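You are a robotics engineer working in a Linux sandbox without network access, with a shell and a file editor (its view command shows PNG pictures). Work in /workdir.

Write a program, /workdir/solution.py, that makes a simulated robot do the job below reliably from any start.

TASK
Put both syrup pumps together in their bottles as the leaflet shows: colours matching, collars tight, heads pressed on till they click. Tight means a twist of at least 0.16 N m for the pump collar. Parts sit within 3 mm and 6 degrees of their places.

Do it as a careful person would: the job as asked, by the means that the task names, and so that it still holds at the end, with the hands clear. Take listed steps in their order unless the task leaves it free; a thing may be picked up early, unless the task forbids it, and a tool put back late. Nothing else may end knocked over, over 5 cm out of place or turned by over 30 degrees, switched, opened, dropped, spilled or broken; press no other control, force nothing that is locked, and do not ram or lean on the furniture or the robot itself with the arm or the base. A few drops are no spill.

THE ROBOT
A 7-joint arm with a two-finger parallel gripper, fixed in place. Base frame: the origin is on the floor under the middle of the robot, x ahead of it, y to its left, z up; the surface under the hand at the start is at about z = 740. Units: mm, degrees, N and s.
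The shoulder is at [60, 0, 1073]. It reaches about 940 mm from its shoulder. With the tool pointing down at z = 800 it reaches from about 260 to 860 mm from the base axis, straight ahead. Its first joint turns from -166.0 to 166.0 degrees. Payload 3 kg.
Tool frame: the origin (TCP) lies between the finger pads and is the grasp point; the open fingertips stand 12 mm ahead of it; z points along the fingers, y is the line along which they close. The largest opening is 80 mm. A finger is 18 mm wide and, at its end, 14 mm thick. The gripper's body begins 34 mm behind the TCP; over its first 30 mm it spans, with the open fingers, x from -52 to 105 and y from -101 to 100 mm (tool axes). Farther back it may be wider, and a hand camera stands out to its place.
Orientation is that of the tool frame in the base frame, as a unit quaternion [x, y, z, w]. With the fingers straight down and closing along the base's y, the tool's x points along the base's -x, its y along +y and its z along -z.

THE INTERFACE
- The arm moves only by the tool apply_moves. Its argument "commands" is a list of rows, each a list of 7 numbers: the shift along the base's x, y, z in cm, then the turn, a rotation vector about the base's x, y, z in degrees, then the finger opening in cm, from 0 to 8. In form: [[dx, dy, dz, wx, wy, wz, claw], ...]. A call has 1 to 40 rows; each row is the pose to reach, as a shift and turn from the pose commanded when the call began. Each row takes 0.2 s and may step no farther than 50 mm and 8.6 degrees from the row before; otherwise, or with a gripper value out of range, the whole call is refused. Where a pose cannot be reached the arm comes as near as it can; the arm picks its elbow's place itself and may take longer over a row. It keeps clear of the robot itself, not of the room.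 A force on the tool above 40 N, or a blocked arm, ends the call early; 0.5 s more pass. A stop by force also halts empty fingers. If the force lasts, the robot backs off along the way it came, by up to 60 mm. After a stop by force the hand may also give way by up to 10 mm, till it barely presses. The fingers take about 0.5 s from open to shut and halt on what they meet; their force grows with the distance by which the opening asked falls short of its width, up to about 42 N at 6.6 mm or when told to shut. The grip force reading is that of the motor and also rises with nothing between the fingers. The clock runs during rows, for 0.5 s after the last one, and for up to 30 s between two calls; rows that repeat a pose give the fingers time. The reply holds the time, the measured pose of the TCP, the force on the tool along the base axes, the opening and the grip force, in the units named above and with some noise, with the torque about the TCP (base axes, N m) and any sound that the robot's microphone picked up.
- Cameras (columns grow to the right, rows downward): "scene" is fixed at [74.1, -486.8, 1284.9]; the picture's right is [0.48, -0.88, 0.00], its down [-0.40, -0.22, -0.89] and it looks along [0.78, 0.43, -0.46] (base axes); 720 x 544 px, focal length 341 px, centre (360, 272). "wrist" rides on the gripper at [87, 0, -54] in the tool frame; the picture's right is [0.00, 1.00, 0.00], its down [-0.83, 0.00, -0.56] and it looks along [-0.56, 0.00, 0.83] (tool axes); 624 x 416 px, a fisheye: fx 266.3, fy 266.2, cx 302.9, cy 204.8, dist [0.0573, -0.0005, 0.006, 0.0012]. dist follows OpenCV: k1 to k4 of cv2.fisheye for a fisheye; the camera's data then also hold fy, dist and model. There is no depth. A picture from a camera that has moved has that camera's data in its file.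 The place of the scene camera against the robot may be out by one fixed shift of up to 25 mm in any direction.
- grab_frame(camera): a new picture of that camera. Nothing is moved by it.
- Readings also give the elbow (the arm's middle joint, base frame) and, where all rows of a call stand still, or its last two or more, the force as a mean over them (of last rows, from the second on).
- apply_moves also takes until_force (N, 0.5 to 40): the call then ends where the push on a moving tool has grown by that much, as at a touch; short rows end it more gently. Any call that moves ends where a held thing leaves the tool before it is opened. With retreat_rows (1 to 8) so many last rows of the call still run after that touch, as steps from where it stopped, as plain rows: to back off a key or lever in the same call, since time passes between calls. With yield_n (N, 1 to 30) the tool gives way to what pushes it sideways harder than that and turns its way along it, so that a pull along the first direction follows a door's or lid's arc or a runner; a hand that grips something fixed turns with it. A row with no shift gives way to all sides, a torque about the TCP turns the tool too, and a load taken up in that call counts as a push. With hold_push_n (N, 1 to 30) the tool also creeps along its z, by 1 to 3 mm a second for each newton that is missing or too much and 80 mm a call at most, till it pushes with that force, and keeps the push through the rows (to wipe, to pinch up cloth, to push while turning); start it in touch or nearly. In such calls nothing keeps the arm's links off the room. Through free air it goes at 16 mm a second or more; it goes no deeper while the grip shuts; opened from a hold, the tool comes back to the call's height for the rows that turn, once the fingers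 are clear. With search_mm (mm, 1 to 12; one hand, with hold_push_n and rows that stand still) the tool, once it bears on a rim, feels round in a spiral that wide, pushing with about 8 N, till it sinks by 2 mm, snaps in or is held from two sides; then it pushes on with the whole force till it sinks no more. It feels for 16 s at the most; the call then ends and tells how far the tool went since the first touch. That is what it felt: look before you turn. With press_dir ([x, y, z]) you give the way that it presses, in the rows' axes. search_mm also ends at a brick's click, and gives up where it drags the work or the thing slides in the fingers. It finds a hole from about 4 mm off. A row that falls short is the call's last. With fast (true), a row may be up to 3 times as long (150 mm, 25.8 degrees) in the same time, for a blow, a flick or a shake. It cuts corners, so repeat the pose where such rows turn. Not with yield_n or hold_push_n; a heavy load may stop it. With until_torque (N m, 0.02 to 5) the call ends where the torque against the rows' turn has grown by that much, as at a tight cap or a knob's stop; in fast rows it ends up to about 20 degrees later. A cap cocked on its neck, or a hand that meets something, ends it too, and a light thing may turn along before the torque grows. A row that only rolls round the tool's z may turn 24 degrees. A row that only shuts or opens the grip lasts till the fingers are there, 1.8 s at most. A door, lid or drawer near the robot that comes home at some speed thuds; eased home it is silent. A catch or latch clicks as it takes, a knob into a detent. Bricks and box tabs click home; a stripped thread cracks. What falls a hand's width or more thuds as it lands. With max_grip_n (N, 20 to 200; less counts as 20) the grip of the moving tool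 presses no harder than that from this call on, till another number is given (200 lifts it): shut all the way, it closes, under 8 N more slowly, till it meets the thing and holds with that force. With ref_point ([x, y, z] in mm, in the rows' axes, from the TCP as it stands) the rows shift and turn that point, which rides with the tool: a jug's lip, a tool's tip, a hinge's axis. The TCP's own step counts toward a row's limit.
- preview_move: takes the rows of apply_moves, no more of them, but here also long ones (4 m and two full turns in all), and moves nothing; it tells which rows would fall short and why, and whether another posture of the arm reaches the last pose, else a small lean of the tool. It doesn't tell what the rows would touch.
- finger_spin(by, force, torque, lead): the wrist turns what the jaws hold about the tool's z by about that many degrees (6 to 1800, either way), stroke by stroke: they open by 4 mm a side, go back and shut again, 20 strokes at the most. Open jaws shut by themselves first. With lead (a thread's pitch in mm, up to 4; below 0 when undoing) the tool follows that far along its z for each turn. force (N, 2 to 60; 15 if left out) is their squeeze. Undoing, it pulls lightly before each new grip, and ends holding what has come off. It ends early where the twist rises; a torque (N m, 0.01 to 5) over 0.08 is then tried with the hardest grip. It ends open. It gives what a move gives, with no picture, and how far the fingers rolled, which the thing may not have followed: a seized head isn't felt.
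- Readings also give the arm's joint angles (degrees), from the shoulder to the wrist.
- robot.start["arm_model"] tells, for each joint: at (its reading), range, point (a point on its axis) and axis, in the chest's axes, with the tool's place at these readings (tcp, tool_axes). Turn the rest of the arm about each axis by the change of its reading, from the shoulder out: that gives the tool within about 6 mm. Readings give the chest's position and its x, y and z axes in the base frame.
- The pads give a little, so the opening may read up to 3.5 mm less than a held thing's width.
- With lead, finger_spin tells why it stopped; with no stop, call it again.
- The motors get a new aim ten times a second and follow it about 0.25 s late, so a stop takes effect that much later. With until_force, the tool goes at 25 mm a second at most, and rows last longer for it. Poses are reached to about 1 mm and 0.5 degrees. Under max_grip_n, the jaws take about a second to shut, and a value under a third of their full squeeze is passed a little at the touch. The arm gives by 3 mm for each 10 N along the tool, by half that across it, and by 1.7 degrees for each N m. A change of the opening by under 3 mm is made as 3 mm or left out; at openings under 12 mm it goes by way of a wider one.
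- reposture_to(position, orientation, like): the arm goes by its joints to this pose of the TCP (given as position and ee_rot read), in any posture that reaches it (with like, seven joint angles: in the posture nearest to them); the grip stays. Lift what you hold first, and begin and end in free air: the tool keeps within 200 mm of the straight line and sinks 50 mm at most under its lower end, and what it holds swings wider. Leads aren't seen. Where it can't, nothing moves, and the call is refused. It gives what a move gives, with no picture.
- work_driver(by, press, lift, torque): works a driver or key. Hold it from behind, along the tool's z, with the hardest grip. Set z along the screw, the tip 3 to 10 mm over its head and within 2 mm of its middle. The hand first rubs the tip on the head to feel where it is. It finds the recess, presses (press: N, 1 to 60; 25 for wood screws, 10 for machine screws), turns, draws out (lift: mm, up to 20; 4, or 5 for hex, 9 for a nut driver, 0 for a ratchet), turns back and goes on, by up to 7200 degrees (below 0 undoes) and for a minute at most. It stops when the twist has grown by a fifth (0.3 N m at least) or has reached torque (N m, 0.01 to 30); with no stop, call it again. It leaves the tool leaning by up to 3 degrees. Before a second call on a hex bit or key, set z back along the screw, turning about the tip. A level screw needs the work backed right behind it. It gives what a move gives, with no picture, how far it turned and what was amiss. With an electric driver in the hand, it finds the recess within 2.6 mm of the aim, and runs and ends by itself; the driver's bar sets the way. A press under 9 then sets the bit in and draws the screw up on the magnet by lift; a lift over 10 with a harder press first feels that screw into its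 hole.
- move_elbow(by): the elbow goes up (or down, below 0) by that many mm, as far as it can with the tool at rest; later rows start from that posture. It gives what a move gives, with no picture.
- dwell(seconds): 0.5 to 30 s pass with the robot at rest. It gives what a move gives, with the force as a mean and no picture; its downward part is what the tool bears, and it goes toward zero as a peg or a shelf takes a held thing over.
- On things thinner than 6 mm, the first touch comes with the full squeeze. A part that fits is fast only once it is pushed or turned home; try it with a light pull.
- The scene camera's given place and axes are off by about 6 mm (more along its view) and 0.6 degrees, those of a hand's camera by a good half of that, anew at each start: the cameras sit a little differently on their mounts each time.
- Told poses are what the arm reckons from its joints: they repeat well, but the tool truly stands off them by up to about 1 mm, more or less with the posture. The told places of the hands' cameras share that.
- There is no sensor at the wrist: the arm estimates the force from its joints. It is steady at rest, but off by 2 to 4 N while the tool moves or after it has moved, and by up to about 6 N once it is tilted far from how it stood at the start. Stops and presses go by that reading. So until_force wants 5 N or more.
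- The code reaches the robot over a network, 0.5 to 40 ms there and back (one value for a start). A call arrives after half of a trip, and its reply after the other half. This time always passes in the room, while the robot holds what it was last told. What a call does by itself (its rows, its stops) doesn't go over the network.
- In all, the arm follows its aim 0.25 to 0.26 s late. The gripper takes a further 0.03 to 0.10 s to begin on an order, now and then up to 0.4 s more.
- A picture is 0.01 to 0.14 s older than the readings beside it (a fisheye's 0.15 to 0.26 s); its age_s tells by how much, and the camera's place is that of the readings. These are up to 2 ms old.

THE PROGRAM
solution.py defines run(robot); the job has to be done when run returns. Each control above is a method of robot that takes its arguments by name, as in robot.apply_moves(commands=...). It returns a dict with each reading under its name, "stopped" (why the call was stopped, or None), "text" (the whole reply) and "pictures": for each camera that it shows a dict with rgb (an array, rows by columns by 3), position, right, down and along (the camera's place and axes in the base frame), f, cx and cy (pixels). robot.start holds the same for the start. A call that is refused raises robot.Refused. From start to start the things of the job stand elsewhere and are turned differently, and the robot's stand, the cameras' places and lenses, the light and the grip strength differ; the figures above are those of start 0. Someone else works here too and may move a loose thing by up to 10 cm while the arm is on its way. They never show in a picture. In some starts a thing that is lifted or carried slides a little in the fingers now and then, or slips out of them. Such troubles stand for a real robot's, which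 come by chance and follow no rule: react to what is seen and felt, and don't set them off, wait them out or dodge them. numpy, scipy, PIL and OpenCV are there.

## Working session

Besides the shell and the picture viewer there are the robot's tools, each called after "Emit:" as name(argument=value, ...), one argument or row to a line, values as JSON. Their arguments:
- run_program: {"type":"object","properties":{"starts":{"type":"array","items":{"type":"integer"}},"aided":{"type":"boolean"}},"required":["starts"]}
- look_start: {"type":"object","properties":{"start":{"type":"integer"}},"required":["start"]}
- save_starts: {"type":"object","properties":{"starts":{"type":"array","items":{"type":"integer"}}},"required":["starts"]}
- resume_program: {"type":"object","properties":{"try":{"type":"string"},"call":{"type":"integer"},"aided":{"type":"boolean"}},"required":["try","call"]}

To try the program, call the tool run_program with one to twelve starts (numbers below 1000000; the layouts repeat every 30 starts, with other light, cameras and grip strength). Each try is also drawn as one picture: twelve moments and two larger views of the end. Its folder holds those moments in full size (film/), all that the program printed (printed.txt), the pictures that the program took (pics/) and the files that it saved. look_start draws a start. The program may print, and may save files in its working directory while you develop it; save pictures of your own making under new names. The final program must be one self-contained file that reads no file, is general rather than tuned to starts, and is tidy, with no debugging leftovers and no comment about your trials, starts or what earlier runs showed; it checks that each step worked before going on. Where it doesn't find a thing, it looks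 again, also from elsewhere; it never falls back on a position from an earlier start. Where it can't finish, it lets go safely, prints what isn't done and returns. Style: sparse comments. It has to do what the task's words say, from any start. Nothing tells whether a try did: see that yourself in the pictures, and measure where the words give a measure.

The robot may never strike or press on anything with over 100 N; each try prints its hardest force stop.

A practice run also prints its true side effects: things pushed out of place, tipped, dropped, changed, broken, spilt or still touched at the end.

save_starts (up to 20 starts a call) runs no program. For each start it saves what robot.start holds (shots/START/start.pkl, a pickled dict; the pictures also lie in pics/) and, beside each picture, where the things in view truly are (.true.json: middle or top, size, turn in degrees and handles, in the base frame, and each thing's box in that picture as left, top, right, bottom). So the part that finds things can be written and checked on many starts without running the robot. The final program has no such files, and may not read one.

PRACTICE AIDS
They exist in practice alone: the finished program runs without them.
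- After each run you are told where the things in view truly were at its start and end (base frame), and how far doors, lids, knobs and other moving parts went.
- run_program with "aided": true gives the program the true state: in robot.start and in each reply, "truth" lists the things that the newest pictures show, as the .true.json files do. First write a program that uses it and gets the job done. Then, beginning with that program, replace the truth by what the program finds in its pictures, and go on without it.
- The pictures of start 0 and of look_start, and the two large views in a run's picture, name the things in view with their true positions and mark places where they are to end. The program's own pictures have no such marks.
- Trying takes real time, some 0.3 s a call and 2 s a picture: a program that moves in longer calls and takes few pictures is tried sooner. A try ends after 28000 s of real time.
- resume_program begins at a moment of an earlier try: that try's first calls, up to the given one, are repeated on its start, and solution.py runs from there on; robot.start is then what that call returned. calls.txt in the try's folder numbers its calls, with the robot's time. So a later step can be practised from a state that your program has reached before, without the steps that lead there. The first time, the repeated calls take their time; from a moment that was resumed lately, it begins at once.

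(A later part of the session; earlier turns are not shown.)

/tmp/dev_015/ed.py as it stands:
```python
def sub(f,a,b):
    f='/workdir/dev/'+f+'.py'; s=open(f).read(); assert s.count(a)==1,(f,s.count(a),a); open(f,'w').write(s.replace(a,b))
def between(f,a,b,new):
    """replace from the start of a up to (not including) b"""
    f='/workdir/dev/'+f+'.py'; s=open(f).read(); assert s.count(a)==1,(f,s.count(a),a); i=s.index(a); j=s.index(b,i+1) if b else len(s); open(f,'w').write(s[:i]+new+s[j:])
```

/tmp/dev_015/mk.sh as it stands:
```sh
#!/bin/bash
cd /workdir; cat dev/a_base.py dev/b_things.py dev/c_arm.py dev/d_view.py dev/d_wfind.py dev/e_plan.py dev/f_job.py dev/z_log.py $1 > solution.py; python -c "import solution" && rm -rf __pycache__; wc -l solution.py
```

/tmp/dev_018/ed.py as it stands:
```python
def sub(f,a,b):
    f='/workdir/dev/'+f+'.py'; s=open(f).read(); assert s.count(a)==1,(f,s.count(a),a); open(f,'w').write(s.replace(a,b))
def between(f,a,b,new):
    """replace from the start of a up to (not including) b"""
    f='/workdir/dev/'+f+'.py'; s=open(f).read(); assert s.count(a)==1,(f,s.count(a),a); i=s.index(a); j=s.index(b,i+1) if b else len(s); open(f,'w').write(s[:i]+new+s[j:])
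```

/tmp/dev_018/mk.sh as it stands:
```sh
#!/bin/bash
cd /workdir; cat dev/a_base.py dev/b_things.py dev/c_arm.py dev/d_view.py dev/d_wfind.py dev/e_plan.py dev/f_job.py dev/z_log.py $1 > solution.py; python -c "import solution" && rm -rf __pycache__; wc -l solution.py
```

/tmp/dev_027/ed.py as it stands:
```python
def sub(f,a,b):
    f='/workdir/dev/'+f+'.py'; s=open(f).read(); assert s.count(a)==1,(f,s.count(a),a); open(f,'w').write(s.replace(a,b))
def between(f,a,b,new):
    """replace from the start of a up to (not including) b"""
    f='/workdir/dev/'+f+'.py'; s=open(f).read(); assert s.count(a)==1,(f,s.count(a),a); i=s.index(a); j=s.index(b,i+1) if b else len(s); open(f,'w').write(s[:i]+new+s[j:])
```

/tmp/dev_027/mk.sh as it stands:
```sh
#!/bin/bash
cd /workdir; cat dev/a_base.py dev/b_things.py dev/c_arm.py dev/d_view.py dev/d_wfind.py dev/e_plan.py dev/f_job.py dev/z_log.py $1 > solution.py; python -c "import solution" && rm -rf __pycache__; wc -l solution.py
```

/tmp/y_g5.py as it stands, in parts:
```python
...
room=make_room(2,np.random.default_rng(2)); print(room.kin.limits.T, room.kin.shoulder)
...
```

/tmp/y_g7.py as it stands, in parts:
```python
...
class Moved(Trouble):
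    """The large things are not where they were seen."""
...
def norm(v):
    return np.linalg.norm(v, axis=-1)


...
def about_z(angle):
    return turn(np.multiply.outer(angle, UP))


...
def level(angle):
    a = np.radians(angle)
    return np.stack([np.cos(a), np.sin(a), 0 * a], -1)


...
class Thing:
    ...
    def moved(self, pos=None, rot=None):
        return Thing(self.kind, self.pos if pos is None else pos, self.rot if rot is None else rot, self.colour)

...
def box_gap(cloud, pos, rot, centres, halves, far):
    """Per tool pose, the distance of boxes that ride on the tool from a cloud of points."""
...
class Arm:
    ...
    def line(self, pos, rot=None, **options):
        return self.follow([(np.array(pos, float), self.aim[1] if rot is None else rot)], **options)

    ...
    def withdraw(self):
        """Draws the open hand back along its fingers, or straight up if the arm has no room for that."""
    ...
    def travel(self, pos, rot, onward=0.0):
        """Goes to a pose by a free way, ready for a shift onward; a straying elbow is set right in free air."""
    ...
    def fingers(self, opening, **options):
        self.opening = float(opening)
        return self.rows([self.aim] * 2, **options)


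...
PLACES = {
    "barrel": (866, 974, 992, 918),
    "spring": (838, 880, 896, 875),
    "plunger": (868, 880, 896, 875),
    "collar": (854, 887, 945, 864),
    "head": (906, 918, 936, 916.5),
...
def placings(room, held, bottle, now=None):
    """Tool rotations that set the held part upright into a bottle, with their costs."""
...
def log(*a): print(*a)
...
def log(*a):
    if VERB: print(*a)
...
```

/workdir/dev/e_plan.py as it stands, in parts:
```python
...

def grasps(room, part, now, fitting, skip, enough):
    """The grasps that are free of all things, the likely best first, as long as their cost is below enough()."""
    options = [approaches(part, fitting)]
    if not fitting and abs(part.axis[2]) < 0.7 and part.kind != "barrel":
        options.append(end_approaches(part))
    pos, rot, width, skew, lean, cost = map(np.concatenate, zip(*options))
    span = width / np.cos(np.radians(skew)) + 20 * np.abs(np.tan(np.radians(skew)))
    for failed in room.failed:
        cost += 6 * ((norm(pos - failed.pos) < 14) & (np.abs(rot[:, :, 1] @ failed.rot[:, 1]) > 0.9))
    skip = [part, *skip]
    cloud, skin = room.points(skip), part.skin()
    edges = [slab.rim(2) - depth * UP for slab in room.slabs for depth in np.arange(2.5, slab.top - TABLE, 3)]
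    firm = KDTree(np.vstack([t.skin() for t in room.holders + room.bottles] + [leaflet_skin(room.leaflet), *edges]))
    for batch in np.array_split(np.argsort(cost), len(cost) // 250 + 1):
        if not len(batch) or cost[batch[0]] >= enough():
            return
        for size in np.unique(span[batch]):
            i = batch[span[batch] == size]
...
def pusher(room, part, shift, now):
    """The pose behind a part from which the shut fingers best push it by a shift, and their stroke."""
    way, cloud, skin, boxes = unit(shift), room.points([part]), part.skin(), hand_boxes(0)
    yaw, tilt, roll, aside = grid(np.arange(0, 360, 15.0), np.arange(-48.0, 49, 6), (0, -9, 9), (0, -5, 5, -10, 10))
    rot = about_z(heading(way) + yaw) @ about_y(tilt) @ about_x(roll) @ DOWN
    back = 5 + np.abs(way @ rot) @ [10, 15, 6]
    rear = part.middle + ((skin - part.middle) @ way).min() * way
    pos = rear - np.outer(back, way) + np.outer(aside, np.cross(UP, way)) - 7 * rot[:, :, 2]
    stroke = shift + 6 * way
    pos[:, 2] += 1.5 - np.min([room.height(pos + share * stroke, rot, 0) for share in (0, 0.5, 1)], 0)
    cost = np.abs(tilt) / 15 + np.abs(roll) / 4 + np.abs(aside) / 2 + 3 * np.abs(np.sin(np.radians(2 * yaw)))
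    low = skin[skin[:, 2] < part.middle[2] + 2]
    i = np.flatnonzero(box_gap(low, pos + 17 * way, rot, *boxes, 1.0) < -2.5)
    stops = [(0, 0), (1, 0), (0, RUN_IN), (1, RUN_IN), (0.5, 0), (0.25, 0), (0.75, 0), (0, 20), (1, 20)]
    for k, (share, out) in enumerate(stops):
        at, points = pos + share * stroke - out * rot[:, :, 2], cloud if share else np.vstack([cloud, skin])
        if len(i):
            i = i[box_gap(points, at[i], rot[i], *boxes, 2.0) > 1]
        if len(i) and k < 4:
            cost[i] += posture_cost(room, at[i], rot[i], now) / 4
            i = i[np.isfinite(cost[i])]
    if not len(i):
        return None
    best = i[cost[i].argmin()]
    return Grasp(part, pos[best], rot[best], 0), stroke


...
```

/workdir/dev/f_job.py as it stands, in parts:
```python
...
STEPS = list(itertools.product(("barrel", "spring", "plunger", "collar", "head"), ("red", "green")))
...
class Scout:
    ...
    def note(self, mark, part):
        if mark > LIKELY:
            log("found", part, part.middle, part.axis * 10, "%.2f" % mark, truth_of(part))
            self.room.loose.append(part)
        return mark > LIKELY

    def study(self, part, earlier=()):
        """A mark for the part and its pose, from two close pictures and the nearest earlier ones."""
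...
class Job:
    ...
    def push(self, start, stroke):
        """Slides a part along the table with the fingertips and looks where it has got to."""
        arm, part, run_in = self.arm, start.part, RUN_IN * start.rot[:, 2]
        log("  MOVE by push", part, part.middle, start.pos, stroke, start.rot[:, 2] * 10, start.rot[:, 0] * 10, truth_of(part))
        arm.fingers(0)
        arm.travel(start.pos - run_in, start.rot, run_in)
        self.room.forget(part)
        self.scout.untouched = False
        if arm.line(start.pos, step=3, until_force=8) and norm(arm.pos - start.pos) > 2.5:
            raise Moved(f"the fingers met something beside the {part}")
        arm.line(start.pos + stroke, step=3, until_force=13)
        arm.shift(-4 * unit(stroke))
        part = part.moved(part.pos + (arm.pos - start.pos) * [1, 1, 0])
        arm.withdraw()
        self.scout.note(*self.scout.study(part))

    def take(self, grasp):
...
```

```bash
cd /workdir/dev; python - <<'EOF'
from ed import *
sub('e_plan','''    for failed in room.failed:
        cost += 6 * ((norm(pos - failed.pos) < 14) & (np.abs(rot[:, :, 1] @ failed.rot[:, 1]) > 0.9))
''','''    cost += 6 * times_failed(room, pos, rot)
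''')
sub('e_plan','''def grasps(room, part, now, fitting, skip, enough):''','''def times_failed(room, pos, rot):
    return sum(((norm(pos - f.pos) < 14) & (np.abs(rot[:, :, 1] @ f.rot[:, 1]) > 0.9) for f in room.failed), 0 * pos[:, 0])


def grasps(room, part, now, fitting, skip, enough):''')
sub('e_plan','''    i = np.flatnonzero(box_gap(low, pos + 17 * way, rot, *boxes, 1.0) < -2.5)
''','''    i = np.flatnonzero((box_gap(low, pos + 17 * way, rot, *boxes, 1.0) < -2.5) & (times_failed(room, pos, rot) < 2))
''')
sub('f_job','''        part = part.moved(part.pos + (arm.pos - start.pos) * [1, 1, 0])
        arm.withdraw()
        self.scout.note(*self.scout.study(part))
''','''        guess = part.moved(part.pos + (arm.pos - start.pos) * [1, 1, 0])
        arm.withdraw()
        mark, seen = self.scout.study(guess)
        if self.scout.note(mark, seen) and norm(seen.middle - part.middle) < 6:
            self.room.failed.append(start)
''')
sub('f_job','''< 2.5:
            raise Moved(f"the fingers met something beside the {part}")
        arm.line(start.pos + stroke''' .replace('< 2.5','> 2.5'),'''> 2.5:
            self.room.failed.append(start)
            raise Moved(f"the fingers met something beside the {part}")
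        arm.line(start.pos + stroke''')
sub('e_plan','''    return sum(((norm(pos - f.pos) < 14) & (np.abs(rot[:, :, 1] @ f.rot[:, 1]) > 0.9) for f in room.failed), 0 * pos[:, 0])
''','''    alike = [(norm(pos - f.pos) < 14) & (np.abs(rot[:, :, 1] @ f.rot[:, 1]) > 0.9) for f in room.failed]
    return sum(alike, np.zeros(len(pos)))
''')
sub('e_plan','(times_failed(room, pos, rot) < 2)','(times_failed(room, pos, rot) == 0)')
EOF
cat > inject3.py <<'EOF'
# practice only: opens the fingers once per kind, near a bottle
STEPS[:] = STEPS[:6]
_insert, _SEEN = Job.insert, set()
def insert(self, colour):
    arm = self.arm; kind = arm.held.kind
    if kind not in _SEEN:
        _SEEN.add(kind)
        rng = np.random.default_rng(int(abs(self.room.plate.centre[0] * 1000)) + len(_SEEN))
        bottle = self.room.stacks[colour][0]
        rots, costs = placings(self.room, arm.held, bottle, arm.q); rot = rots[costs.argmin()]
        for _ in range(8):
            off = level(rng.uniform(0, 360)) * rng.uniform(35, 95)
            try:
                arm.travel(np.array([*bottle.pos[:2], PLACES[kind][2] + 15]) + off - rot @ arm.held.pos, rot)
            except Unreachable:
                continue
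            log("INJECT drop", kind, off @ about_z(self.room.plate.yaw), colour)
            arm.fingers(50); arm.fingers(0)
            break
    return _insert(self, colour)
Job.insert = insert
EOF
cd ..; dev/mk.sh dev/inject3.py
```

```text
2114 solution.py
```

Emit:
run_program(
  starts=[0,2,3,4,7,8,11,12,13,17,20,27],
  aided=true,
)

```text
start 0: the program ran to its end; ended at 535 s after 238 calls; force stops 0; side effects: none; picture: runs/032_start0/film.png
truly, at the start (base frame, mm): syrup stand middle [650.0, 58.0, 803.0], turned -21.0 degrees; pump barrel middle [549.0, -368.0, 761.0], turned 116.0 degrees; pump spring middle [632.0, -247.0, 764.0], turned -24.0 degrees; red plunger middle [687.0, -160.0, 774.0], turned 178.0 degrees; pump barrel middle [581.0, -288.0, 761.0], turned -145.0 degrees; pump spring middle [522.0, -228.0, 764.0], turned 158.0 degrees; green plunger middle [766.0, -262.0, 774.0], turned -46.0 degrees; pump collar middle [670.0, 280.0, 760.0], turned 90.0 degrees; red pump head middle [555.0, 380.0, 756.0], turned 90.0 degrees; pump collar middle [670.0, 380.0, 760.0], turned 90.0 degrees; green pump head middle [555.0, 280.0, 756.0], turned 90.0 degrees; syrup pump leaflet middle [342.0, 27.0, 873.0], turned 89.0 degrees; pump tray middle [610.0, 330.0, 746.0], turned 90.0 degrees
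truly, at the end (base frame, mm): syrup stand middle [650.0, 58.0, 803.0], turned -21.0 degrees; pump barrel middle [593.0, 80.0, 819.0], turned 172.0 degrees; pump spring middle [533.0, 79.0, 763.0], turned 0.0 degrees; red plunger middle [687.0, -160.0, 774.0], turned 178.0 degrees; pump barrel middle [708.0, 35.0, 819.0], turned 127.0 degrees; pump spring middle [592.0, 80.0, 853.0], turned -132.0 degrees; green plunger middle [766.0, -262.0, 774.0], turned -46.0 degrees; pump collar middle [670.0, 280.0, 760.0], turned 90.0 degrees; red pump head middle [555.0, 380.0, 756.0], turned 90.0 degrees; pump collar middle [670.0, 380.0, 760.0], turned 90.0 degrees; green pump head middle [555.0, 280.0, 756.0], turned 90.0 degrees; syrup pump leaflet middle [342.0, 27.0, 873.0], turned 89.0 degrees; pump tray middle [610.0, 330.0, 746.0], turned 90.0 degrees; drying board middle [623.0, -261.0, 782.0], turned 89.0 degrees
Stopped because there is no way to take the spring. Not done: spring (green bottle), plunger (red bottle), plunger (green bottle).
INJECT drop barrel [47.3 11.3  0. ] red
DROP None [638.6  71.2 992.5] 0.0
  MEND
TROUBLE the fingers missed the barrel
  MEND
TROUBLE the fingers missed the barrel
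  MEND
TROUBLE the fingers missed the barrel
  MEND
TROUBLE the fingers missed the barrel
TROUBLE the barrel is not on its bottle
  MOVE barrel [-5.9  8.   0.9] [ 592.9 -305.5  765.4] 7.0 7.0 cost 7.5 [ 398.2 -305.7  756.7]
INJECT drop spring [-55.4 -22.4   0. ] red
DROP None [532.1  79.6 937.8] 0.0
TROUBLE the spring is not on its bottle real 1267

start 2: the program ran to its end; ended at 781 s after 349 calls; force stops 0; side effects: none; picture: runs/032_start2/film.png
truly, at the start (base frame, mm): syrup stand middle [734.0, 134.0, 803.0], turned -173.0 degrees; pump barrel middle [754.0, -28.0, 761.0], turned -144.0 degrees; pump spring middle [576.0, -153.0, 764.0], turned -71.0 degrees; red plunger middle [784.0, -238.0, 774.0], turned 175.0 degrees; pump barrel middle [726.0, -125.0, 764.0], turned 40.0 degrees; pump spring middle [678.0, -204.0, 764.0], turned 74.0 degrees; green plunger middle [838.0, -121.0, 774.0], turned 154.0 degrees; pump collar middle [770.0, 380.0, 760.0], turned 90.0 degrees; red pump head middle [655.0, 480.0, 756.0], turned 90.0 degrees; pump collar middle [770.0, 480.0, 760.0], turned 90.0 degrees; green pump head middle [655.0, 380.0, 756.0], turned 90.0 degrees; syrup pump leaflet middle [438.0, 154.0, 873.0], turned 91.0 degrees
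truly, at the end (base frame, mm): syrup stand middle [734.0, 134.0, 803.0], turned -173.0 degrees; pump barrel middle [796.0, 142.0, 819.0], turned -171.0 degrees; pump spring middle [673.0, 125.0, 853.0], turned -5.0 degrees; red plunger middle [736.0, 135.0, 773.0], turned -178.0 degrees; pump barrel middle [673.0, 126.0, 819.0], turned 36.0 degrees; pump spring middle [796.0, 142.0, 853.0], turned 118.0 degrees; green plunger middle [838.0, -121.0, 774.0], turned 154.0 degrees; pump collar middle [770.0, 380.0, 760.0], turned 90.0 degrees; red pump head middle [655.0, 480.0, 756.0], turned 90.0 degrees; pump collar middle [770.0, 480.0, 760.0], turned 90.0 degrees; green pump head middle [655.0, 380.0, 756.0], turned 90.0 degrees; pump tray middle [710.0, 430.0, 746.0], turned 90.0 degrees; syrup pump leaflet middle [438.0, 154.0, 873.0], turned 91.0 degrees; drying board middle [710.0, -150.0, 782.0], turned 90.0 degrees
Stopped because there is no way to take the red plunger. Not done: plunger (red bottle), plunger (green bottle).
INJECT drop barrel [46.1 -6.6  0. ] red
DROP None [749.5 141.2 988.4] 0.0
TROUBLE the barrel is not on its bottle
DROP stopped in row 4: the held thing left the tool; the commanded pose is now the measured one [741.9  58.4 8
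TROUBLE the barrel slipped out
INJECT drop spring [-30.2  84.7   0. ] red
DROP None [835.1  60.9 937.9] 0.0
TROUBLE the spring slipped out
DROP stopped in row 14: the held thing left the tool; the commanded pose is now the measured one [750.3  12.4 
TROUBLE the spring slipped out
TROUBLE the spring is no longer where it was
  SEARCH stir 878.0 [ 0.2  0.2 -0.8] None
  SEARCH 866.9 [  1.6   1.  -12. ] stopped in row 5: it sank and bears again, or is held from two sides; the c
INJECT drop plunger [59.6 -0.4  0. ] red
DROP None [736.7 133.9 953.6] 0.0
TROUBLE the red plunger is not on its bottle real 1934

start 3: the program ran to its end; ended at 892 s after 412 calls; force stops 0; side effects: none; picture: runs/032_start3/film.png
truly, at the start (base frame, mm): syrup stand middle [654.0, 17.0, 803.0], turned -7.0 degrees; pump barrel middle [515.0, -387.0, 760.0], turned -169.0 degrees; pump spring middle [518.0, -296.0, 764.0], turned -174.0 degrees; red plunger middle [739.0, -344.0, 774.0], turned -134.0 degrees; pump barrel middle [645.0, -249.0, 760.0], turned -135.0 degrees; pump spring middle [596.0, -349.0, 764.0], turned -39.0 degrees; green plunger middle [747.0, -146.0, 774.0], turned 96.0 degrees; pump collar middle [670.0, 280.0, 760.0], turned 90.0 degrees; red pump head middle [555.0, 380.0, 756.0], turned 90.0 degrees; pump collar middle [670.0, 380.0, 760.0], turned 90.0 degrees; green pump head middle [555.0, 280.0, 756.0], turned 90.0 degrees; syrup pump leaflet middle [345.0, 18.0, 873.0], turned 91.0 degrees; pump tray middle [610.0, 330.0, 746.0], turned 90.0 degrees
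truly, at the end (base frame, mm): syrup stand middle [654.0, 17.0, 803.0], turned -7.0 degrees; pump barrel middle [593.0, 25.0, 819.0], turned 166.0 degrees; red plunger middle [593.0, 26.0, 893.0], turned -24.0 degrees; pump barrel middle [715.0, 9.0, 819.0], turned -50.0 degrees; green plunger middle [715.0, 9.0, 893.0], turned 102.0 degrees; pump collar middle [670.0, 280.0, 760.0], turned 90.0 degrees; red pump head middle [555.0, 380.0, 756.0], turned 90.0 degrees; pump collar middle [670.0, 380.0, 760.0], turned 90.0 degrees; green pump head middle [555.0, 280.0, 756.0], turned 90.0 degrees; drying board middle [645.0, -254.0, 782.0], turned 95.0 degrees; syrup pump leaflet middle [345.0, 18.0, 873.0], turned 91.0 degrees; pump tray middle [610.0, 330.0, 746.0], turned 90.0 degrees
truly, parts that move: snack box back wall turns from 90 (shut) to 0 (open) degrees: 0 at the start, 0 to 0 on the way, 0 at the end; snack box left back ear turns from 90 (shut) to 0 (open) degrees: 0 at the start, 0 to 0 on the way, 0 at the end
INJECT drop barrel [36.7 11.5  0. ] red
DROP None [628.4  27.3 980.2] 0.0
TROUBLE the barrel is not on its bottle
  MOVE barrel [-2.7 -9.6  1.1] [676.8  88.6 757.1] 7.0 7.0 cost 5.8 [603.2 239.4 761.4]
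INJECT drop spring [ -7.6 -89.5   0. ] red
DROP None [574.1 -63.3 937.4] 0.0
TROUBLE the spring slipped out
TROUBLE the spring is no longer where it was
INJECT drop plunger [-58.   63.2   0. ] red
DROP None [542.8  95.1 953.4] 0.0
TROUBLE the red plunger slipped out real 1734

start 4: the program ran to its end; ended at 327 s after 146 calls; force stops 0; side effects: none; picture: runs/032_start4/film.png
truly, at the start (base frame, mm): syrup stand middle [741.0, 105.0, 803.0], turned 166.0 degrees; pump barrel middle [614.0, -172.0, 761.0], turned -6.0 degrees; pump spring middle [553.0, -201.0, 764.0], turned 65.0 degrees; red plunger middle [759.0, -23.0, 747.0], turned 0.0 degrees; pump barrel middle [628.0, -300.0, 761.0], turned -168.0 degrees; pump spring middle [707.0, -144.0, 764.0], turned 10.0 degrees; green plunger middle [846.0, -105.0, 747.0], turned -69.0 degrees; pump collar middle [720.0, 330.0, 760.0], turned 90.0 degrees; red pump head middle [605.0, 430.0, 756.0], turned 90.0 degrees; pump collar middle [720.0, 430.0, 760.0], turned 90.0 degrees; green pump head middle [605.0, 330.0, 756.0], turned 90.0 degrees; syrup pump leaflet middle [389.0, 102.0, 873.0], turned 89.0 degrees; drying board middle [660.0, -200.0, 782.0], turned 90.0 degrees
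truly, at the end (base frame, mm): syrup stand middle [741.0, 105.0, 803.0], turned 166.0 degrees; pump barrel middle [680.0, 120.0, 819.0], turned -149.0 degrees; pump spring middle [801.0, 90.0, 853.0], turned 65.0 degrees; red plunger middle [759.0, -23.0, 747.0], turned 0.0 degrees; pump barrel middle [801.0, 90.0, 819.0], turned 174.0 degrees; pump spring middle [995.0, 62.0, 747.0], turned 68.0 degrees; green plunger middle [846.0, -105.0, 747.0], turned -69.0 degrees; pump collar middle [720.0, 330.0, 760.0], turned 90.0 degrees; red pump head middle [605.0, 430.0, 756.0], turned 90.0 degrees; pump collar middle [720.0, 430.0, 760.0], turned 90.0 degrees; green pump head middle [605.0, 330.0, 756.0], turned 90.0 degrees; drying board middle [660.0, -200.0, 782.0], turned 90.0 degrees; pump tray middle [660.0, 380.0, 746.0], turned 90.0 degrees; syrup pump leaflet middle [389.0, 102.0, 873.0], turned 89.0 degrees
Stopped because there is no way to take the spring. Not done: spring (green bottle), plunger (red bottle), plunger (green bottle).
INJECT drop barrel [  2.8 -62.9   0. ] red
DROP None [813.6 148.1 992.2] 0.0
TROUBLE the barrel slipped out
INJECT drop spring [-48.2 -19.8   0. ] red
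DROP None [852.1  97.2 937.7] 0.0
TROUBLE the spring is not on its bottle real 727

start 7: the program ran to its end; ended at 436 s after 199 calls; force stops 0; side effects: none; picture: runs/032_start7/film.png
truly, at the start (base frame, mm): syrup stand middle [562.0, 42.0, 803.0], turned -72.0 degrees; pump barrel middle [662.0, -245.0, 760.0], turned -63.0 degrees; pump spring middle [463.0, -239.0, 764.0], turned -31.0 degrees; red plunger middle [769.0, -171.0, 765.0], turned 38.0 degrees; pump barrel middle [536.0, -388.0, 761.0], turned -38.0 degrees; pump spring middle [620.0, -348.0, 764.0], turned 79.0 degrees; green plunger middle [763.0, -101.0, 765.0], turned -168.0 degrees; pump collar middle [670.0, 280.0, 760.0], turned 90.0 degrees; red pump head middle [555.0, 380.0, 756.0], turned 90.0 degrees; pump collar middle [670.0, 380.0, 760.0], turned 90.0 degrees; green pump head middle [555.0, 280.0, 756.0], turned 90.0 degrees; drying board middle [610.0, -250.0, 782.0], turned 90.0 degrees; syrup pump leaflet middle [334.0, 71.0, 873.0], turned 90.0 degrees
truly, at the end (base frame, mm): syrup stand middle [562.0, 42.0, 803.0], turned -72.0 degrees; pump barrel middle [580.0, -18.0, 819.0], turned -32.0 degrees; red plunger middle [510.0, 0.0, 753.0], turned -76.0 degrees; pump barrel middle [544.0, 101.0, 819.0], turned -98.0 degrees; green plunger middle [763.0, -101.0, 765.0], turned -168.0 degrees; pump collar middle [671.0, 280.0, 760.0], turned 90.0 degrees; red pump head middle [555.0, 379.0, 756.0], turned 90.0 degrees; pump collar middle [670.0, 380.0, 760.0], turned 90.0 degrees; green pump head middle [555.0, 279.0, 756.0], turned 90.0 degrees; syrup pump leaflet middle [334.0, 71.0, 873.0], turned 90.0 degrees; drying board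 middle [610.0, -250.0, 782.0], turned 90.0 degrees; pump tray middle [611.0, 329.0, 746.0], turned 90.0 degrees
Stopped because there is no way to take the red plunger. Not done: plunger (red bottle), plunger (green bottle).
INJECT drop barrel [-67.6 -29.2   0. ] red
DROP None [499.6 158.7 992.8] 0.0
TROUBLE the barrel slipped out
INJECT drop spring [-28.3  81.2   0. ] red
DROP None [611.7 152.  938. ] 0.0
TROUBLE the spring slipped out
INJECT drop plunger [ 71.4 -13.5   0. ] red
DROP None [551.8  28.6 953.2] 0.0
TROUBLE the red plunger slipped out real 933

start 8: the program ran to its end; ended at 467 s after 184 calls; force stops 0; side effects: none; picture: runs/032_start8/film.png
truly, at the start (base frame, mm): syrup stand middle [693.0, -38.0, 803.0], turned -175.0 degrees; pump barrel middle [660.0, 378.0, 761.0], turned -10.0 degrees; pump spring middle [715.0, 319.0, 764.0], turned -55.0 degrees; red plunger middle [556.0, 75.0, 747.0], turned -177.0 degrees; pump barrel middle [833.0, 268.0, 762.0], turned 78.0 degrees; green plunger middle [456.0, 302.0, 765.0], turned 166.0 degrees; pump collar middle [630.0, -280.0, 760.0], turned -90.0 degrees; red pump head middle [745.0, -380.0, 756.0], turned -90.0 degrees; pump collar middle [630.0, -380.0, 760.0], turned -90.0 degrees; green pump head middle [745.0, -280.0, 756.0], turned -90.0 degrees; drying board middle [690.0, 250.0, 782.0], turned -90.0 degrees
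truly, at the end (base frame, mm): syrup stand middle [693.0, -38.0, 803.0], turned -175.0 degrees; pump barrel middle [632.0, -42.0, 819.0], turned 3.0 degrees; pump spring middle [689.0, -16.0, 763.0], turned -81.0 degrees; red plunger middle [556.0, 75.0, 747.0], turned -177.0 degrees; pump barrel middle [755.0, -32.0, 819.0], turned -171.0 degrees; pump spring middle [756.0, -32.0, 853.0], turned -173.0 degrees; green plunger middle [456.0, 302.0, 765.0], turned 166.0 degrees; pump collar middle [630.0, -280.0, 760.0], turned -90.0 degrees; red pump head middle [745.0, -380.0, 756.0], turned -90.0 degrees; pump collar middle [630.0, -380.0, 760.0], turned -90.0 degrees; green pump head middle [745.0, -280.0, 756.0], turned -90.0 degrees; syrup pump leaflet middle [950.0, -40.0, 873.0], turned -90.0 degrees; drying board middle [690.0, 250.0, 782.0], turned -90.0 degrees; pump tray middle [690.0, -330.0, 746.0], turned -90.0 degrees
Stopped because there is no way to take the spring. Not done: spring (green bottle), plunger (red bottle), plunger (green bottle).
INJECT drop barrel [ 17.2 -85.5   0. ] red
DROP None [728.7  48.2 992.2] 0.0
TROUBLE the barrel slipped out
  MOVE barrel [ 9.8 -1.7 -1.3] [864.1 262.  759.2] 23.6 23.6 cost 8.9 [639.2 247.6 768.8]
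INJECT drop spring [ 64.2 -21.6   0. ] red
DROP None [689.3 -16.1 938.1] 0.0
TROUBLE the spring slipped out real 1179

start 11: the program ran to its end; ended at 593 s after 298 calls; force stops 0; side effects: none; picture: runs/032_start11/film.png
truly, at the start (base frame, mm): syrup stand middle [743.0, 19.0, 803.0], turned 27.0 degrees; pump barrel middle [457.0, -252.0, 752.0], turned 15.0 degrees; pump spring middle [674.0, -220.0, 764.0], turned 24.0 degrees; red plunger middle [772.0, -349.0, 774.0], turned -80.0 degrees; pump barrel middle [636.0, -280.0, 761.0], turned 16.0 degrees; pump spring middle [550.0, -345.0, 764.0], turned 21.0 degrees; green plunger middle [819.0, -279.0, 765.0], turned 18.0 degrees; pump collar middle [720.0, 280.0, 760.0], turned 90.0 degrees; red pump head middle [605.0, 380.0, 756.0], turned 90.0 degrees; pump collar middle [720.0, 380.0, 760.0], turned 90.0 degrees; green pump head middle [605.0, 280.0, 756.0], turned 90.0 degrees; syrup pump leaflet middle [400.0, 40.0, 873.0], turned 90.0 degrees
truly, at the end (base frame, mm): syrup stand middle [743.0, 19.0, 803.0], turned 27.0 degrees; pump barrel middle [799.0, 48.0, 819.0], turned -86.0 degrees; red plunger middle [688.0, -9.0, 893.0], turned -23.0 degrees; pump barrel middle [688.0, -9.0, 819.0], turned 145.0 degrees; green plunger middle [800.0, 47.0, 893.0], turned 30.0 degrees; pump collar middle [720.0, 280.0, 760.0], turned 90.0 degrees; red pump head middle [605.0, 380.0, 756.0], turned 90.0 degrees; pump collar middle [720.0, 380.0, 760.0], turned 90.0 degrees; green pump head middle [605.0, 280.0, 756.0], turned 90.0 degrees; pump tray middle [660.0, 330.0, 746.0], turned 90.0 degrees; drying board middle [660.0, -250.0, 782.0], turned 90.0 degrees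; syrup pump leaflet middle [400.0, 40.0, 873.0], turned 90.0 degrees
INJECT drop barrel [42.6 74.7  0. ] red
DROP None [ 692.    76.7 1024. ] 0.0
TROUBLE the barrel slipped out
  MOVE barrel [-3.9  9.2  0.9] [ 445.5 -224.1  756.4] 23.6 23.6 cost 6.5 [ 370.5 -339.2  756.7]
INJECT drop spring [ -4.5 -37.5   0. ] red
DROP None [701.3 -45.1 937.5] 0.0
TROUBLE the spring is not on its bottle
INJECT drop plunger [22.4 39.   0. ] red
DROP None [690.7  34.9 952.8] 0.0
TROUBLE the red plunger is not on its bottle
  MOVE red plunger [-5.2 -8.5 -0.7] [776.9 155.  753.9] 16.4 16.4 cost 4.5 [576.7 138.7 754.8] real 1087

start 12: the program ran to its end; ended at 549 s after 269 calls; force stops 0; side effects: none; picture: runs/032_start12/film.png
truly, at the start (base frame, mm): syrup stand middle [581.0, 107.0, 803.0], turned 25.0 degrees; pump barrel middle [673.0, 423.0, 764.0], turned 43.0 degrees; pump spring middle [679.0, 370.0, 764.0], turned -20.0 degrees; red plunger middle [474.0, 250.0, 765.0], turned -161.0 degrees; pump barrel middle [591.0, 362.0, 761.0], turned 7.0 degrees; green plunger middle [421.0, 422.0, 765.0], turned 149.0 degrees; pump collar middle [580.0, -130.0, 760.0], turned -90.0 degrees; red pump head middle [695.0, -230.0, 756.0], turned -90.0 degrees; pump collar middle [580.0, -230.0, 760.0], turned -90.0 degrees; green pump head middle [695.0, -130.0, 756.0], turned -90.0 degrees; pump tray middle [640.0, -180.0, 746.0], turned -90.0 degrees
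truly, at the end (base frame, mm): syrup stand middle [581.0, 107.0, 803.0], turned 25.0 degrees; pump barrel middle [637.0, 133.0, 819.0], turned -151.0 degrees; red plunger middle [524.0, 82.0, 893.0], turned -67.0 degrees; pump barrel middle [525.0, 82.0, 819.0], turned 0.0 degrees; green plunger middle [637.0, 133.0, 893.0], turned 129.0 degrees; pump collar middle [580.0, -130.0, 760.0], turned -90.0 degrees; red pump head middle [695.0, -230.0, 756.0], turned -90.0 degrees; pump collar middle [580.0, -230.0, 760.0], turned -90.0 degrees; green pump head middle [695.0, -130.0, 756.0], turned -90.0 degrees; syrup pump leaflet middle [911.0, 110.0, 873.0], turned -89.0 degrees; drying board middle [640.0, 400.0, 782.0], turned -90.0 degrees; pump tray middle [640.0, -180.0, 746.0], turned -90.0 degrees
INJECT drop barrel [-34.6 -17.9   0. ] red
DROP None [ 500.7   51.6 1026.3] 0.0
TROUBLE the barrel is not on its bottle
  MOVE barrel [ 6.8 -7.3  0.3] [658.5 438.3 765. ] 7.0 7.0 cost 5.2 [587.9 390.1 765.3]
INJECT drop spring [92.4 12.3  0. ] red
DROP None [603.8 131.4 937.7] 0.0
TROUBLE the spring slipped out
INJECT drop plunger [  5.7 -36.1   0. ] red
DROP None [545.3  51.8 953.1] 0.0
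  MEND
TROUBLE the fingers missed the red plunger
TROUBLE the red plunger is not on its bottle real 1054

start 13: the program ran to its end; ended at 561 s after 267 calls; force stops 0; side effects: none; picture: runs/032_start13/film.png
truly, at the start (base frame, mm): syrup stand middle [610.0, 18.0, 803.0], turned 22.0 degrees; pump barrel middle [567.0, -363.0, 761.0], turned -14.0 degrees; pump spring middle [483.0, -290.0, 764.0], turned 180.0 degrees; red plunger middle [686.0, -174.0, 774.0], turned -82.0 degrees; pump barrel middle [464.0, -372.0, 761.0], turned 68.0 degrees; pump spring middle [651.0, -277.0, 764.0], turned 116.0 degrees; green plunger middle [733.0, -313.0, 774.0], turned -20.0 degrees; pump collar middle [670.0, 280.0, 760.0], turned 90.0 degrees; red pump head middle [555.0, 380.0, 756.0], turned 90.0 degrees; pump collar middle [670.0, 380.0, 760.0], turned 90.0 degrees; green pump head middle [555.0, 280.0, 756.0], turned 90.0 degrees; syrup pump leaflet middle [342.0, 22.0, 873.0], turned 88.0 degrees
truly, at the end (base frame, mm): syrup stand middle [610.0, 18.0, 803.0], turned 22.0 degrees; pump barrel middle [668.0, 42.0, 819.0], turned -41.0 degrees; red plunger middle [553.0, -6.0, 893.0], turned 47.0 degrees; pump barrel middle [553.0, -6.0, 819.0], turned 126.0 degrees; green plunger middle [668.0, 41.0, 893.0], turned -13.0 degrees; pump collar middle [670.0, 280.0, 760.0], turned 90.0 degrees; red pump head middle [555.0, 380.0, 756.0], turned 90.0 degrees; pump collar middle [670.0, 380.0, 760.0], turned 90.0 degrees; green pump head middle [555.0, 280.0, 756.0], turned 90.0 degrees; syrup pump leaflet middle [342.0, 22.0, 873.0], turned 88.0 degrees; pump tray middle [610.0, 330.0, 746.0], turned 90.0 degrees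; drying board middle [618.0, -286.0, 782.0], turned 89.0 degrees
INJECT drop barrel [-12.3 -70.8   0. ] red
DROP None [567.  -81.1 991.7] 0.0
TROUBLE the barrel slipped out
  MOVE barrel [-9.9  0.  -1. ] [593.1 -83.8 772.4] 7.0 7.0 cost 14.0 [ 406.9 -333.6  771.3]
INJECT drop spring [21.3 34.9  0. ] red
DROP None [559.4  35.2 937.3] 0.0
TROUBLE the spring is not on its bottle
INJECT drop plunger [ 20.6 -48.9   0. ] red
DROP None [591.  -42.5 954.2] 0.0
TROUBLE the red plunger is not on its bottle real 1099

start 17: the program ran to its end; ended at 739 s after 340 calls; force stops 0; side effects: none; picture: runs/032_start17/film.png
truly, at the start (base frame, mm): syrup stand middle [613.0, -355.0, 803.0], turned 114.0 degrees; pump barrel middle [301.0, -589.0, 761.0], turned 62.0 degrees; pump spring middle [228.0, -520.0, 764.0], turned -163.0 degrees; red plunger middle [438.0, -595.0, 774.0], turned -129.0 degrees; pump barrel middle [257.0, -394.0, 754.0], turned -152.0 degrees; pump spring middle [375.0, -432.0, 764.0], turned 30.0 degrees; green plunger middle [557.0, -497.0, 774.0], turned 135.0 degrees; pump collar middle [778.0, -169.0, 760.0], turned 45.0 degrees; red pump head middle [767.0, -17.0, 756.0], turned 45.0 degrees; pump collar middle [849.0, -99.0, 760.0], turned 45.0 degrees; green pump head middle [696.0, -88.0, 756.0], turned 45.0 degrees; syrup pump leaflet middle [370.0, -115.0, 873.0], turned 46.0 degrees; drying board middle [365.0, -506.0, 782.0], turned 46.0 degrees
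truly, at the end (base frame, mm): syrup stand middle [613.0, -355.0, 803.0], turned 114.0 degrees; pump barrel middle [587.0, -298.0, 819.0], turned 84.0 degrees; red plunger middle [638.0, -412.0, 893.0], turned -80.0 degrees; pump barrel middle [638.0, -411.0, 819.0], turned 114.0 degrees; green plunger middle [587.0, -298.0, 893.0], turned 174.0 degrees; pump collar middle [778.0, -169.0, 760.0], turned 45.0 degrees; red pump head middle [767.0, -17.0, 756.0], turned 45.0 degrees; pump collar middle [849.0, -99.0, 760.0], turned 45.0 degrees; green pump head middle [696.0, -88.0, 756.0], turned 45.0 degrees; syrup pump leaflet middle [370.0, -115.0, 873.0], turned 46.0 degrees; pump tray middle [771.0, -92.0, 746.0], turned 45.0 degrees; drying board middle [365.0, -506.0, 782.0], turned 46.0 degrees
INJECT drop barrel [-11.6  81.    0. ] red
DROP None [ 566.  -457.9  991.1] 0.0
TROUBLE the barrel slipped out
  MOVE barrel [-4.1  9.1  0.9] [ 513.8 -331.7  762.9] 23.6 53.4 cost 25.5 [ 438.2 -310.7  779. ]
INJECT drop spring [  7.6 -48.    0. ] red
DROP None [ 678.4 -385.7  937.9] 0.0
TROUBLE the spring is not on its bottle
TROUBLE the spring is no longer where it was
TROUBLE the spring is no longer where it was
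INJECT drop plunger [ 45.5 -77.2   0. ] red
DROP None [ 689.6 -338.3  953.2] 0.0
TROUBLE the red plunger slipped out real 1499

start 20: the program ran to its end; ended at 1042 s after 503 calls; force stops 0; side effects: none; picture: runs/032_start20/film.png
truly, at the start (base frame, mm): syrup stand middle [606.0, 75.0, 803.0], turned 168.0 degrees; pump barrel middle [665.0, -251.0, 761.0], turned 34.0 degrees; pump spring middle [551.0, -287.0, 764.0], turned -98.0 degrees; red plunger middle [717.0, -337.0, 774.0], turned -75.0 degrees; pump barrel middle [600.0, -312.0, 761.0], turned 145.0 degrees; pump spring middle [564.0, -191.0, 764.0], turned 63.0 degrees; green plunger middle [745.0, -212.0, 774.0], turned -140.0 degrees; pump collar middle [670.0, 330.0, 760.0], turned 90.0 degrees; red pump head middle [555.0, 430.0, 756.0], turned 90.0 degrees; pump collar middle [670.0, 430.0, 760.0], turned 90.0 degrees; green pump head middle [555.0, 330.0, 756.0], turned 90.0 degrees; drying board middle [610.0, -200.0, 782.0], turned 90.0 degrees
truly, at the end (base frame, mm): syrup stand middle [606.0, 74.0, 803.0], turned 168.0 degrees; pump barrel middle [667.0, 61.0, 819.0], turned 168.0 degrees; pump barrel middle [545.0, 86.0, 819.0], turned 176.0 degrees; green plunger middle [745.0, -212.0, 774.0], turned -140.0 degrees; pump collar middle [670.0, 330.0, 760.0], turned 90.0 degrees; pump collar middle [670.0, 430.0, 760.0], turned 90.0 degrees
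truly, parts that move: snack box left back ear turns from 90 (shut) to 0 (open) degrees: 0 at the start, 0 to 0 on the way, 0 at the end; snack box back wall turns from 90 (shut) to 0 (open) degrees: 0 at the start, 0 to 0 on the way, 0 at the end
Stopped because the spring is not to be found. Not done: spring (red bottle), plunger (red bottle), plunger (green bottle).
INJECT drop barrel [-5.4 50.5  0. ] red
DROP None [ 661.1   11.1 1023.4] 0.0
TROUBLE the barrel is not on its bottle
INJECT drop spring [ 46.9 -35.8   0. ] red
DROP None [628.3 106.1 938.6] 0.0
INJECT drop plunger [-32.4 -48.4   0. ] red
DROP None [708.2 102.9 953.4] 0.0
TROUBLE the red plunger is not on its bottle
TROUBLE the red plunger has shifted
  SEARCH stir 877.2 [ 1.  -0.8  0.1] None
  SEARCH 851.8 [ -4.1   0.4 -25.3] stopped in row 5: it sank and bears again, or is held from two sides; the c
TROUBLE there is no spring under the plunger real 1878

start 27: the program ran to its end; ended at 518 s after 229 calls; force stops 0; side effects: none; picture: runs/032_start27/film.png
truly, at the start (base frame, mm): syrup stand middle [654.0, 182.0, 803.0], turned 4.0 degrees; pump barrel middle [595.0, -226.0, 761.0], turned -97.0 degrees; pump spring middle [581.0, -109.0, 764.0], turned 127.0 degrees; red plunger middle [810.0, 30.0, 774.0], turned -35.0 degrees; pump barrel middle [672.0, -215.0, 761.0], turned 17.0 degrees; pump spring middle [643.0, -110.0, 764.0], turned 164.0 degrees; green plunger middle [785.0, -117.0, 774.0], turned -164.0 degrees; pump collar middle [720.0, 430.0, 760.0], turned 90.0 degrees; red pump head middle [605.0, 530.0, 756.0], turned 90.0 degrees; pump collar middle [720.0, 530.0, 760.0], turned 90.0 degrees; green pump head middle [605.0, 430.0, 756.0],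 turned 90.0 degrees; syrup pump leaflet middle [400.0, 190.0, 873.0], turned 90.0 degrees
truly, at the end (base frame, mm): syrup stand middle [655.0, 183.0, 803.0], turned 4.0 degrees; pump barrel middle [594.0, 179.0, 819.0], turned -176.0 degrees; pump spring middle [542.0, 162.0, 763.0], turned 145.0 degrees; red plunger middle [495.0, 201.0, 764.0], turned -55.0 degrees; pump barrel middle [717.0, 186.0, 819.0], turned -180.0 degrees; green plunger middle [785.0, -117.0, 774.0], turned -164.0 degrees; red pump head middle [605.0, 530.0, 756.0], turned 90.0 degrees; green pump head middle [605.0, 430.0, 756.0], turned 90.0 degrees; syrup pump leaflet middle [400.0, 190.0, 873.0], turned 90.0 degrees; pump tray middle [660.0, 480.0, 746.0], turned 90.0 degrees; drying board middle [704.0, -112.0, 782.0], turned 94.0 degrees
truly, parts that move: snack box left back ear turns from 90 (shut) to 0 (open) degrees: 0 at the start, 0 to 0 on the way, 0 at the end; snack box back wall turns from 90 (shut) to 0 (open) degrees: 0 at the start, 0 to 0 on the way, 0 at the end
Stopped because there is no way to take the red plunger. Not done: plunger (red bottle), plunger (green bottle).
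INJECT drop barrel [ 35.5 -67.1   0. ] red
DROP None [631.6 102.7 992.1] 0.0
TROUBLE the barrel slipped out
INJECT drop spring [-52.6 -12.3   0. ] red
DROP None [540.9 161.2 937.6] 0.0
INJECT drop plunger [-64.7  33.5   0. ] red
DROP None [525.3 206.8 953. ] 0.0
TROUBLE the red plunger slipped out real 1081
```

```bash
cd /workdir
grep -h -A6 '"syrup stand"' shots/0/pics/000_scene.true.json | tr -d ' \n' | cut -c1-300; echo; for s in 0 20 27 12; do echo "== $s"; grep -E "^##|INJECT|DROP|inspect|MEND|TROUBLE|found|held |before grasp|follow" runs/032_start$s/log.txt | awk '/INJECT/{p=1} p' | cut -c1-165 | head -$([ $s = 0 ] && echo 24 || echo 0); done; for s in 20 27; do echo "== $s"; grep -E "^##|INJECT|DROP|inspect|MEND|TROUBLE|found|judge" runs/032_start$s/log.txt | awk '/INJECT drop spring/{p=1} p' | cut -c1-150 | head -12; done
```

```text
{"time_s":0.0,"things":[{"name":"syrupstand","centre":[650.0,58.0,803.0],"size":[240.0,120.0,126.0],"yaw":-21.0,"tilt":0,"foot_top_z":[740.0,866.0],"box":[233,270,333,349]},{"name":"pumpbarrel","centre":[549.0,-368.0,761.0],"size":[32.0,32.0,122.0],"yaw":116.0,"tilt":85,"foot_top_z":[738.0,783.0],"b

== 0
INJECT drop barrel [47.3 11.3  0. ] red
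DROP None [638.6  71.2 992.5] 0.0
  follow [-0.4  0.   0. ] [-0.4 -0.1  0. ] 0.78
  inspect barrel [0.4 0.4 2.9] [-0.  0.  0.] 0.42 err [-53.  -60.3  60.9] tilt 81 yaw -170.0
  MEND
  before grasp [ 1.1 -1.2  0. ] [ 0. -0. -0.] 0.34 0.64 err [-51.9 -61.5  60.9] tilt 81 yaw -170.0
  held [-0.8 -0.  17.5] [  0.  -0. -10.] 0.0
TROUBLE the fingers missed the barrel
## barrel red 138.9 call 63
  follow [-0.  -0.2  0. ] [-0.1 -0.3  0. ] 0.78
  inspect barrel [0.4 0.2 5.8] [-0.  0.  0.] 0.40 err [-53.  -60.5  63.8] tilt 81 yaw -170.0
  MEND
  before grasp [-0.2  0.4  0. ] [-0. -0.  0.] 0.41 0.64 err [-53.2 -60.1  63.8] tilt 81 yaw -170.0
  held [-0.1  0.  16.6] [ -0.   0. -10.] 0.0
TROUBLE the fingers missed the barrel
## barrel red 163.3 call 79
  follow [-0.3 -0.   0. ] [-0.3  0.   0. ] 0.78
  inspect barrel [0.4 0.4 5.4] [-0.  0. -0.] 0.42 err [-53.  -60.3  63.4] tilt 81 yaw -170.0
  MEND
  before grasp [ 0.6  1.1 -0. ] [ 0. -0.  0.] 0.40 0.65 err [-52.3 -59.2  63.4] tilt 81 yaw -170.0
  held [-0.2 -0.  17.3] [  0.  -0. -10.] 0.0
TROUBLE the fingers missed the barrel
## barrel red 189.7 call 95
  follow [0.  0.1 0. ] [-0. -0.  0.] 0.79
== 20
== 27
== 12
== 20
INJECT drop spring [ 46.9 -35.8   0. ] red
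DROP None [628.3 106.1 938.6] 0.0
  inspect spring ['0.051', '0.040', '0.035', '0.044'] err [ 37.7 -44.4  90. ] tilt 0 yaw 83.0
     judge spring [635.9  93.1 755.2] [-3.4  9.3  1.1] 0.36 0.92 sunk -1.9
     judge spring [630.3 103.7 759. ] [ 0.  0. 10.] 0.36 0.89 sunk 0.0
     judge spring [ 768.9 -113.9  755. ] [ 0.  0. 10.] 0.21 0.80 sunk 0.0
     judge spring [754.2 -59.4 764. ] [ 0.  0. 10.] 0.19 0.74 sunk 0.0
     judge spring [ 764.7 -137.4  755. ] [ 0.  0. 10.] 0.22 0.88 sunk 0.0
     judge spring [635.6  98.1 753.5] [-7.1  6.9  1.6] 0.36 1.03 sunk 0.5
     judge spring [630.2 103.6 759. ] [ 0.  0. 10.] 0.34 1.08 sunk 0.0
     judge spring [633.6  91.9 752.3] [-3.7  9.2  1. ] 0.36 0.91 sunk 0.8
     judge spring [ 764.9 -146.9  755. ] [ 0.  0. 10.] 0.16 0.88 sunk 0.0
== 27
INJECT drop spring [-52.6 -12.3   0. ] red
DROP None [540.9 161.2 937.6] 0.0
  inspect spring ['0.041', '0.054', '0.040', '0.037'] err [50.3 15.6 90. ] tilt 0 yaw 145.0
     judge spring [504.2 376.2 755. ] [ 0.  0. 10.] 0.34 1.02 sunk 0.0
     judge spring [542.1 170.7 755. ] [-0.4  9.9 -1.3] 0.22 0.85 sunk -1.4
     judge spring [541.  161.3 759. ] [ 0.  0. 10.] 0.27 0.93 sunk 0.0
     judge spring [504.2 376.1 755. ] [ 0.  0. 10.] 0.34 1.02 sunk 0.0
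     judge spring [590.1 223.8 753.3] [-1.3  9.8 -1.1] 0.22 0.96 sunk -0.4
     judge spring [589.9 231.1 759. ] [ 0.  0. 10.] 0.18 0.63 sunk 0.0
     judge spring [540.5 -24.4 755. ] [ 0.  0. 10.] 0.21 0.76 sunk 0.0
     judge spring [540.6 -25.3 755. ] [ 0.  0. 10.] 0.20 0.76 sunk 0.0
     judge spring [503.  379.5 751. ] [-0. 10.  0.] 0.23 0.83 sunk -3.3
```

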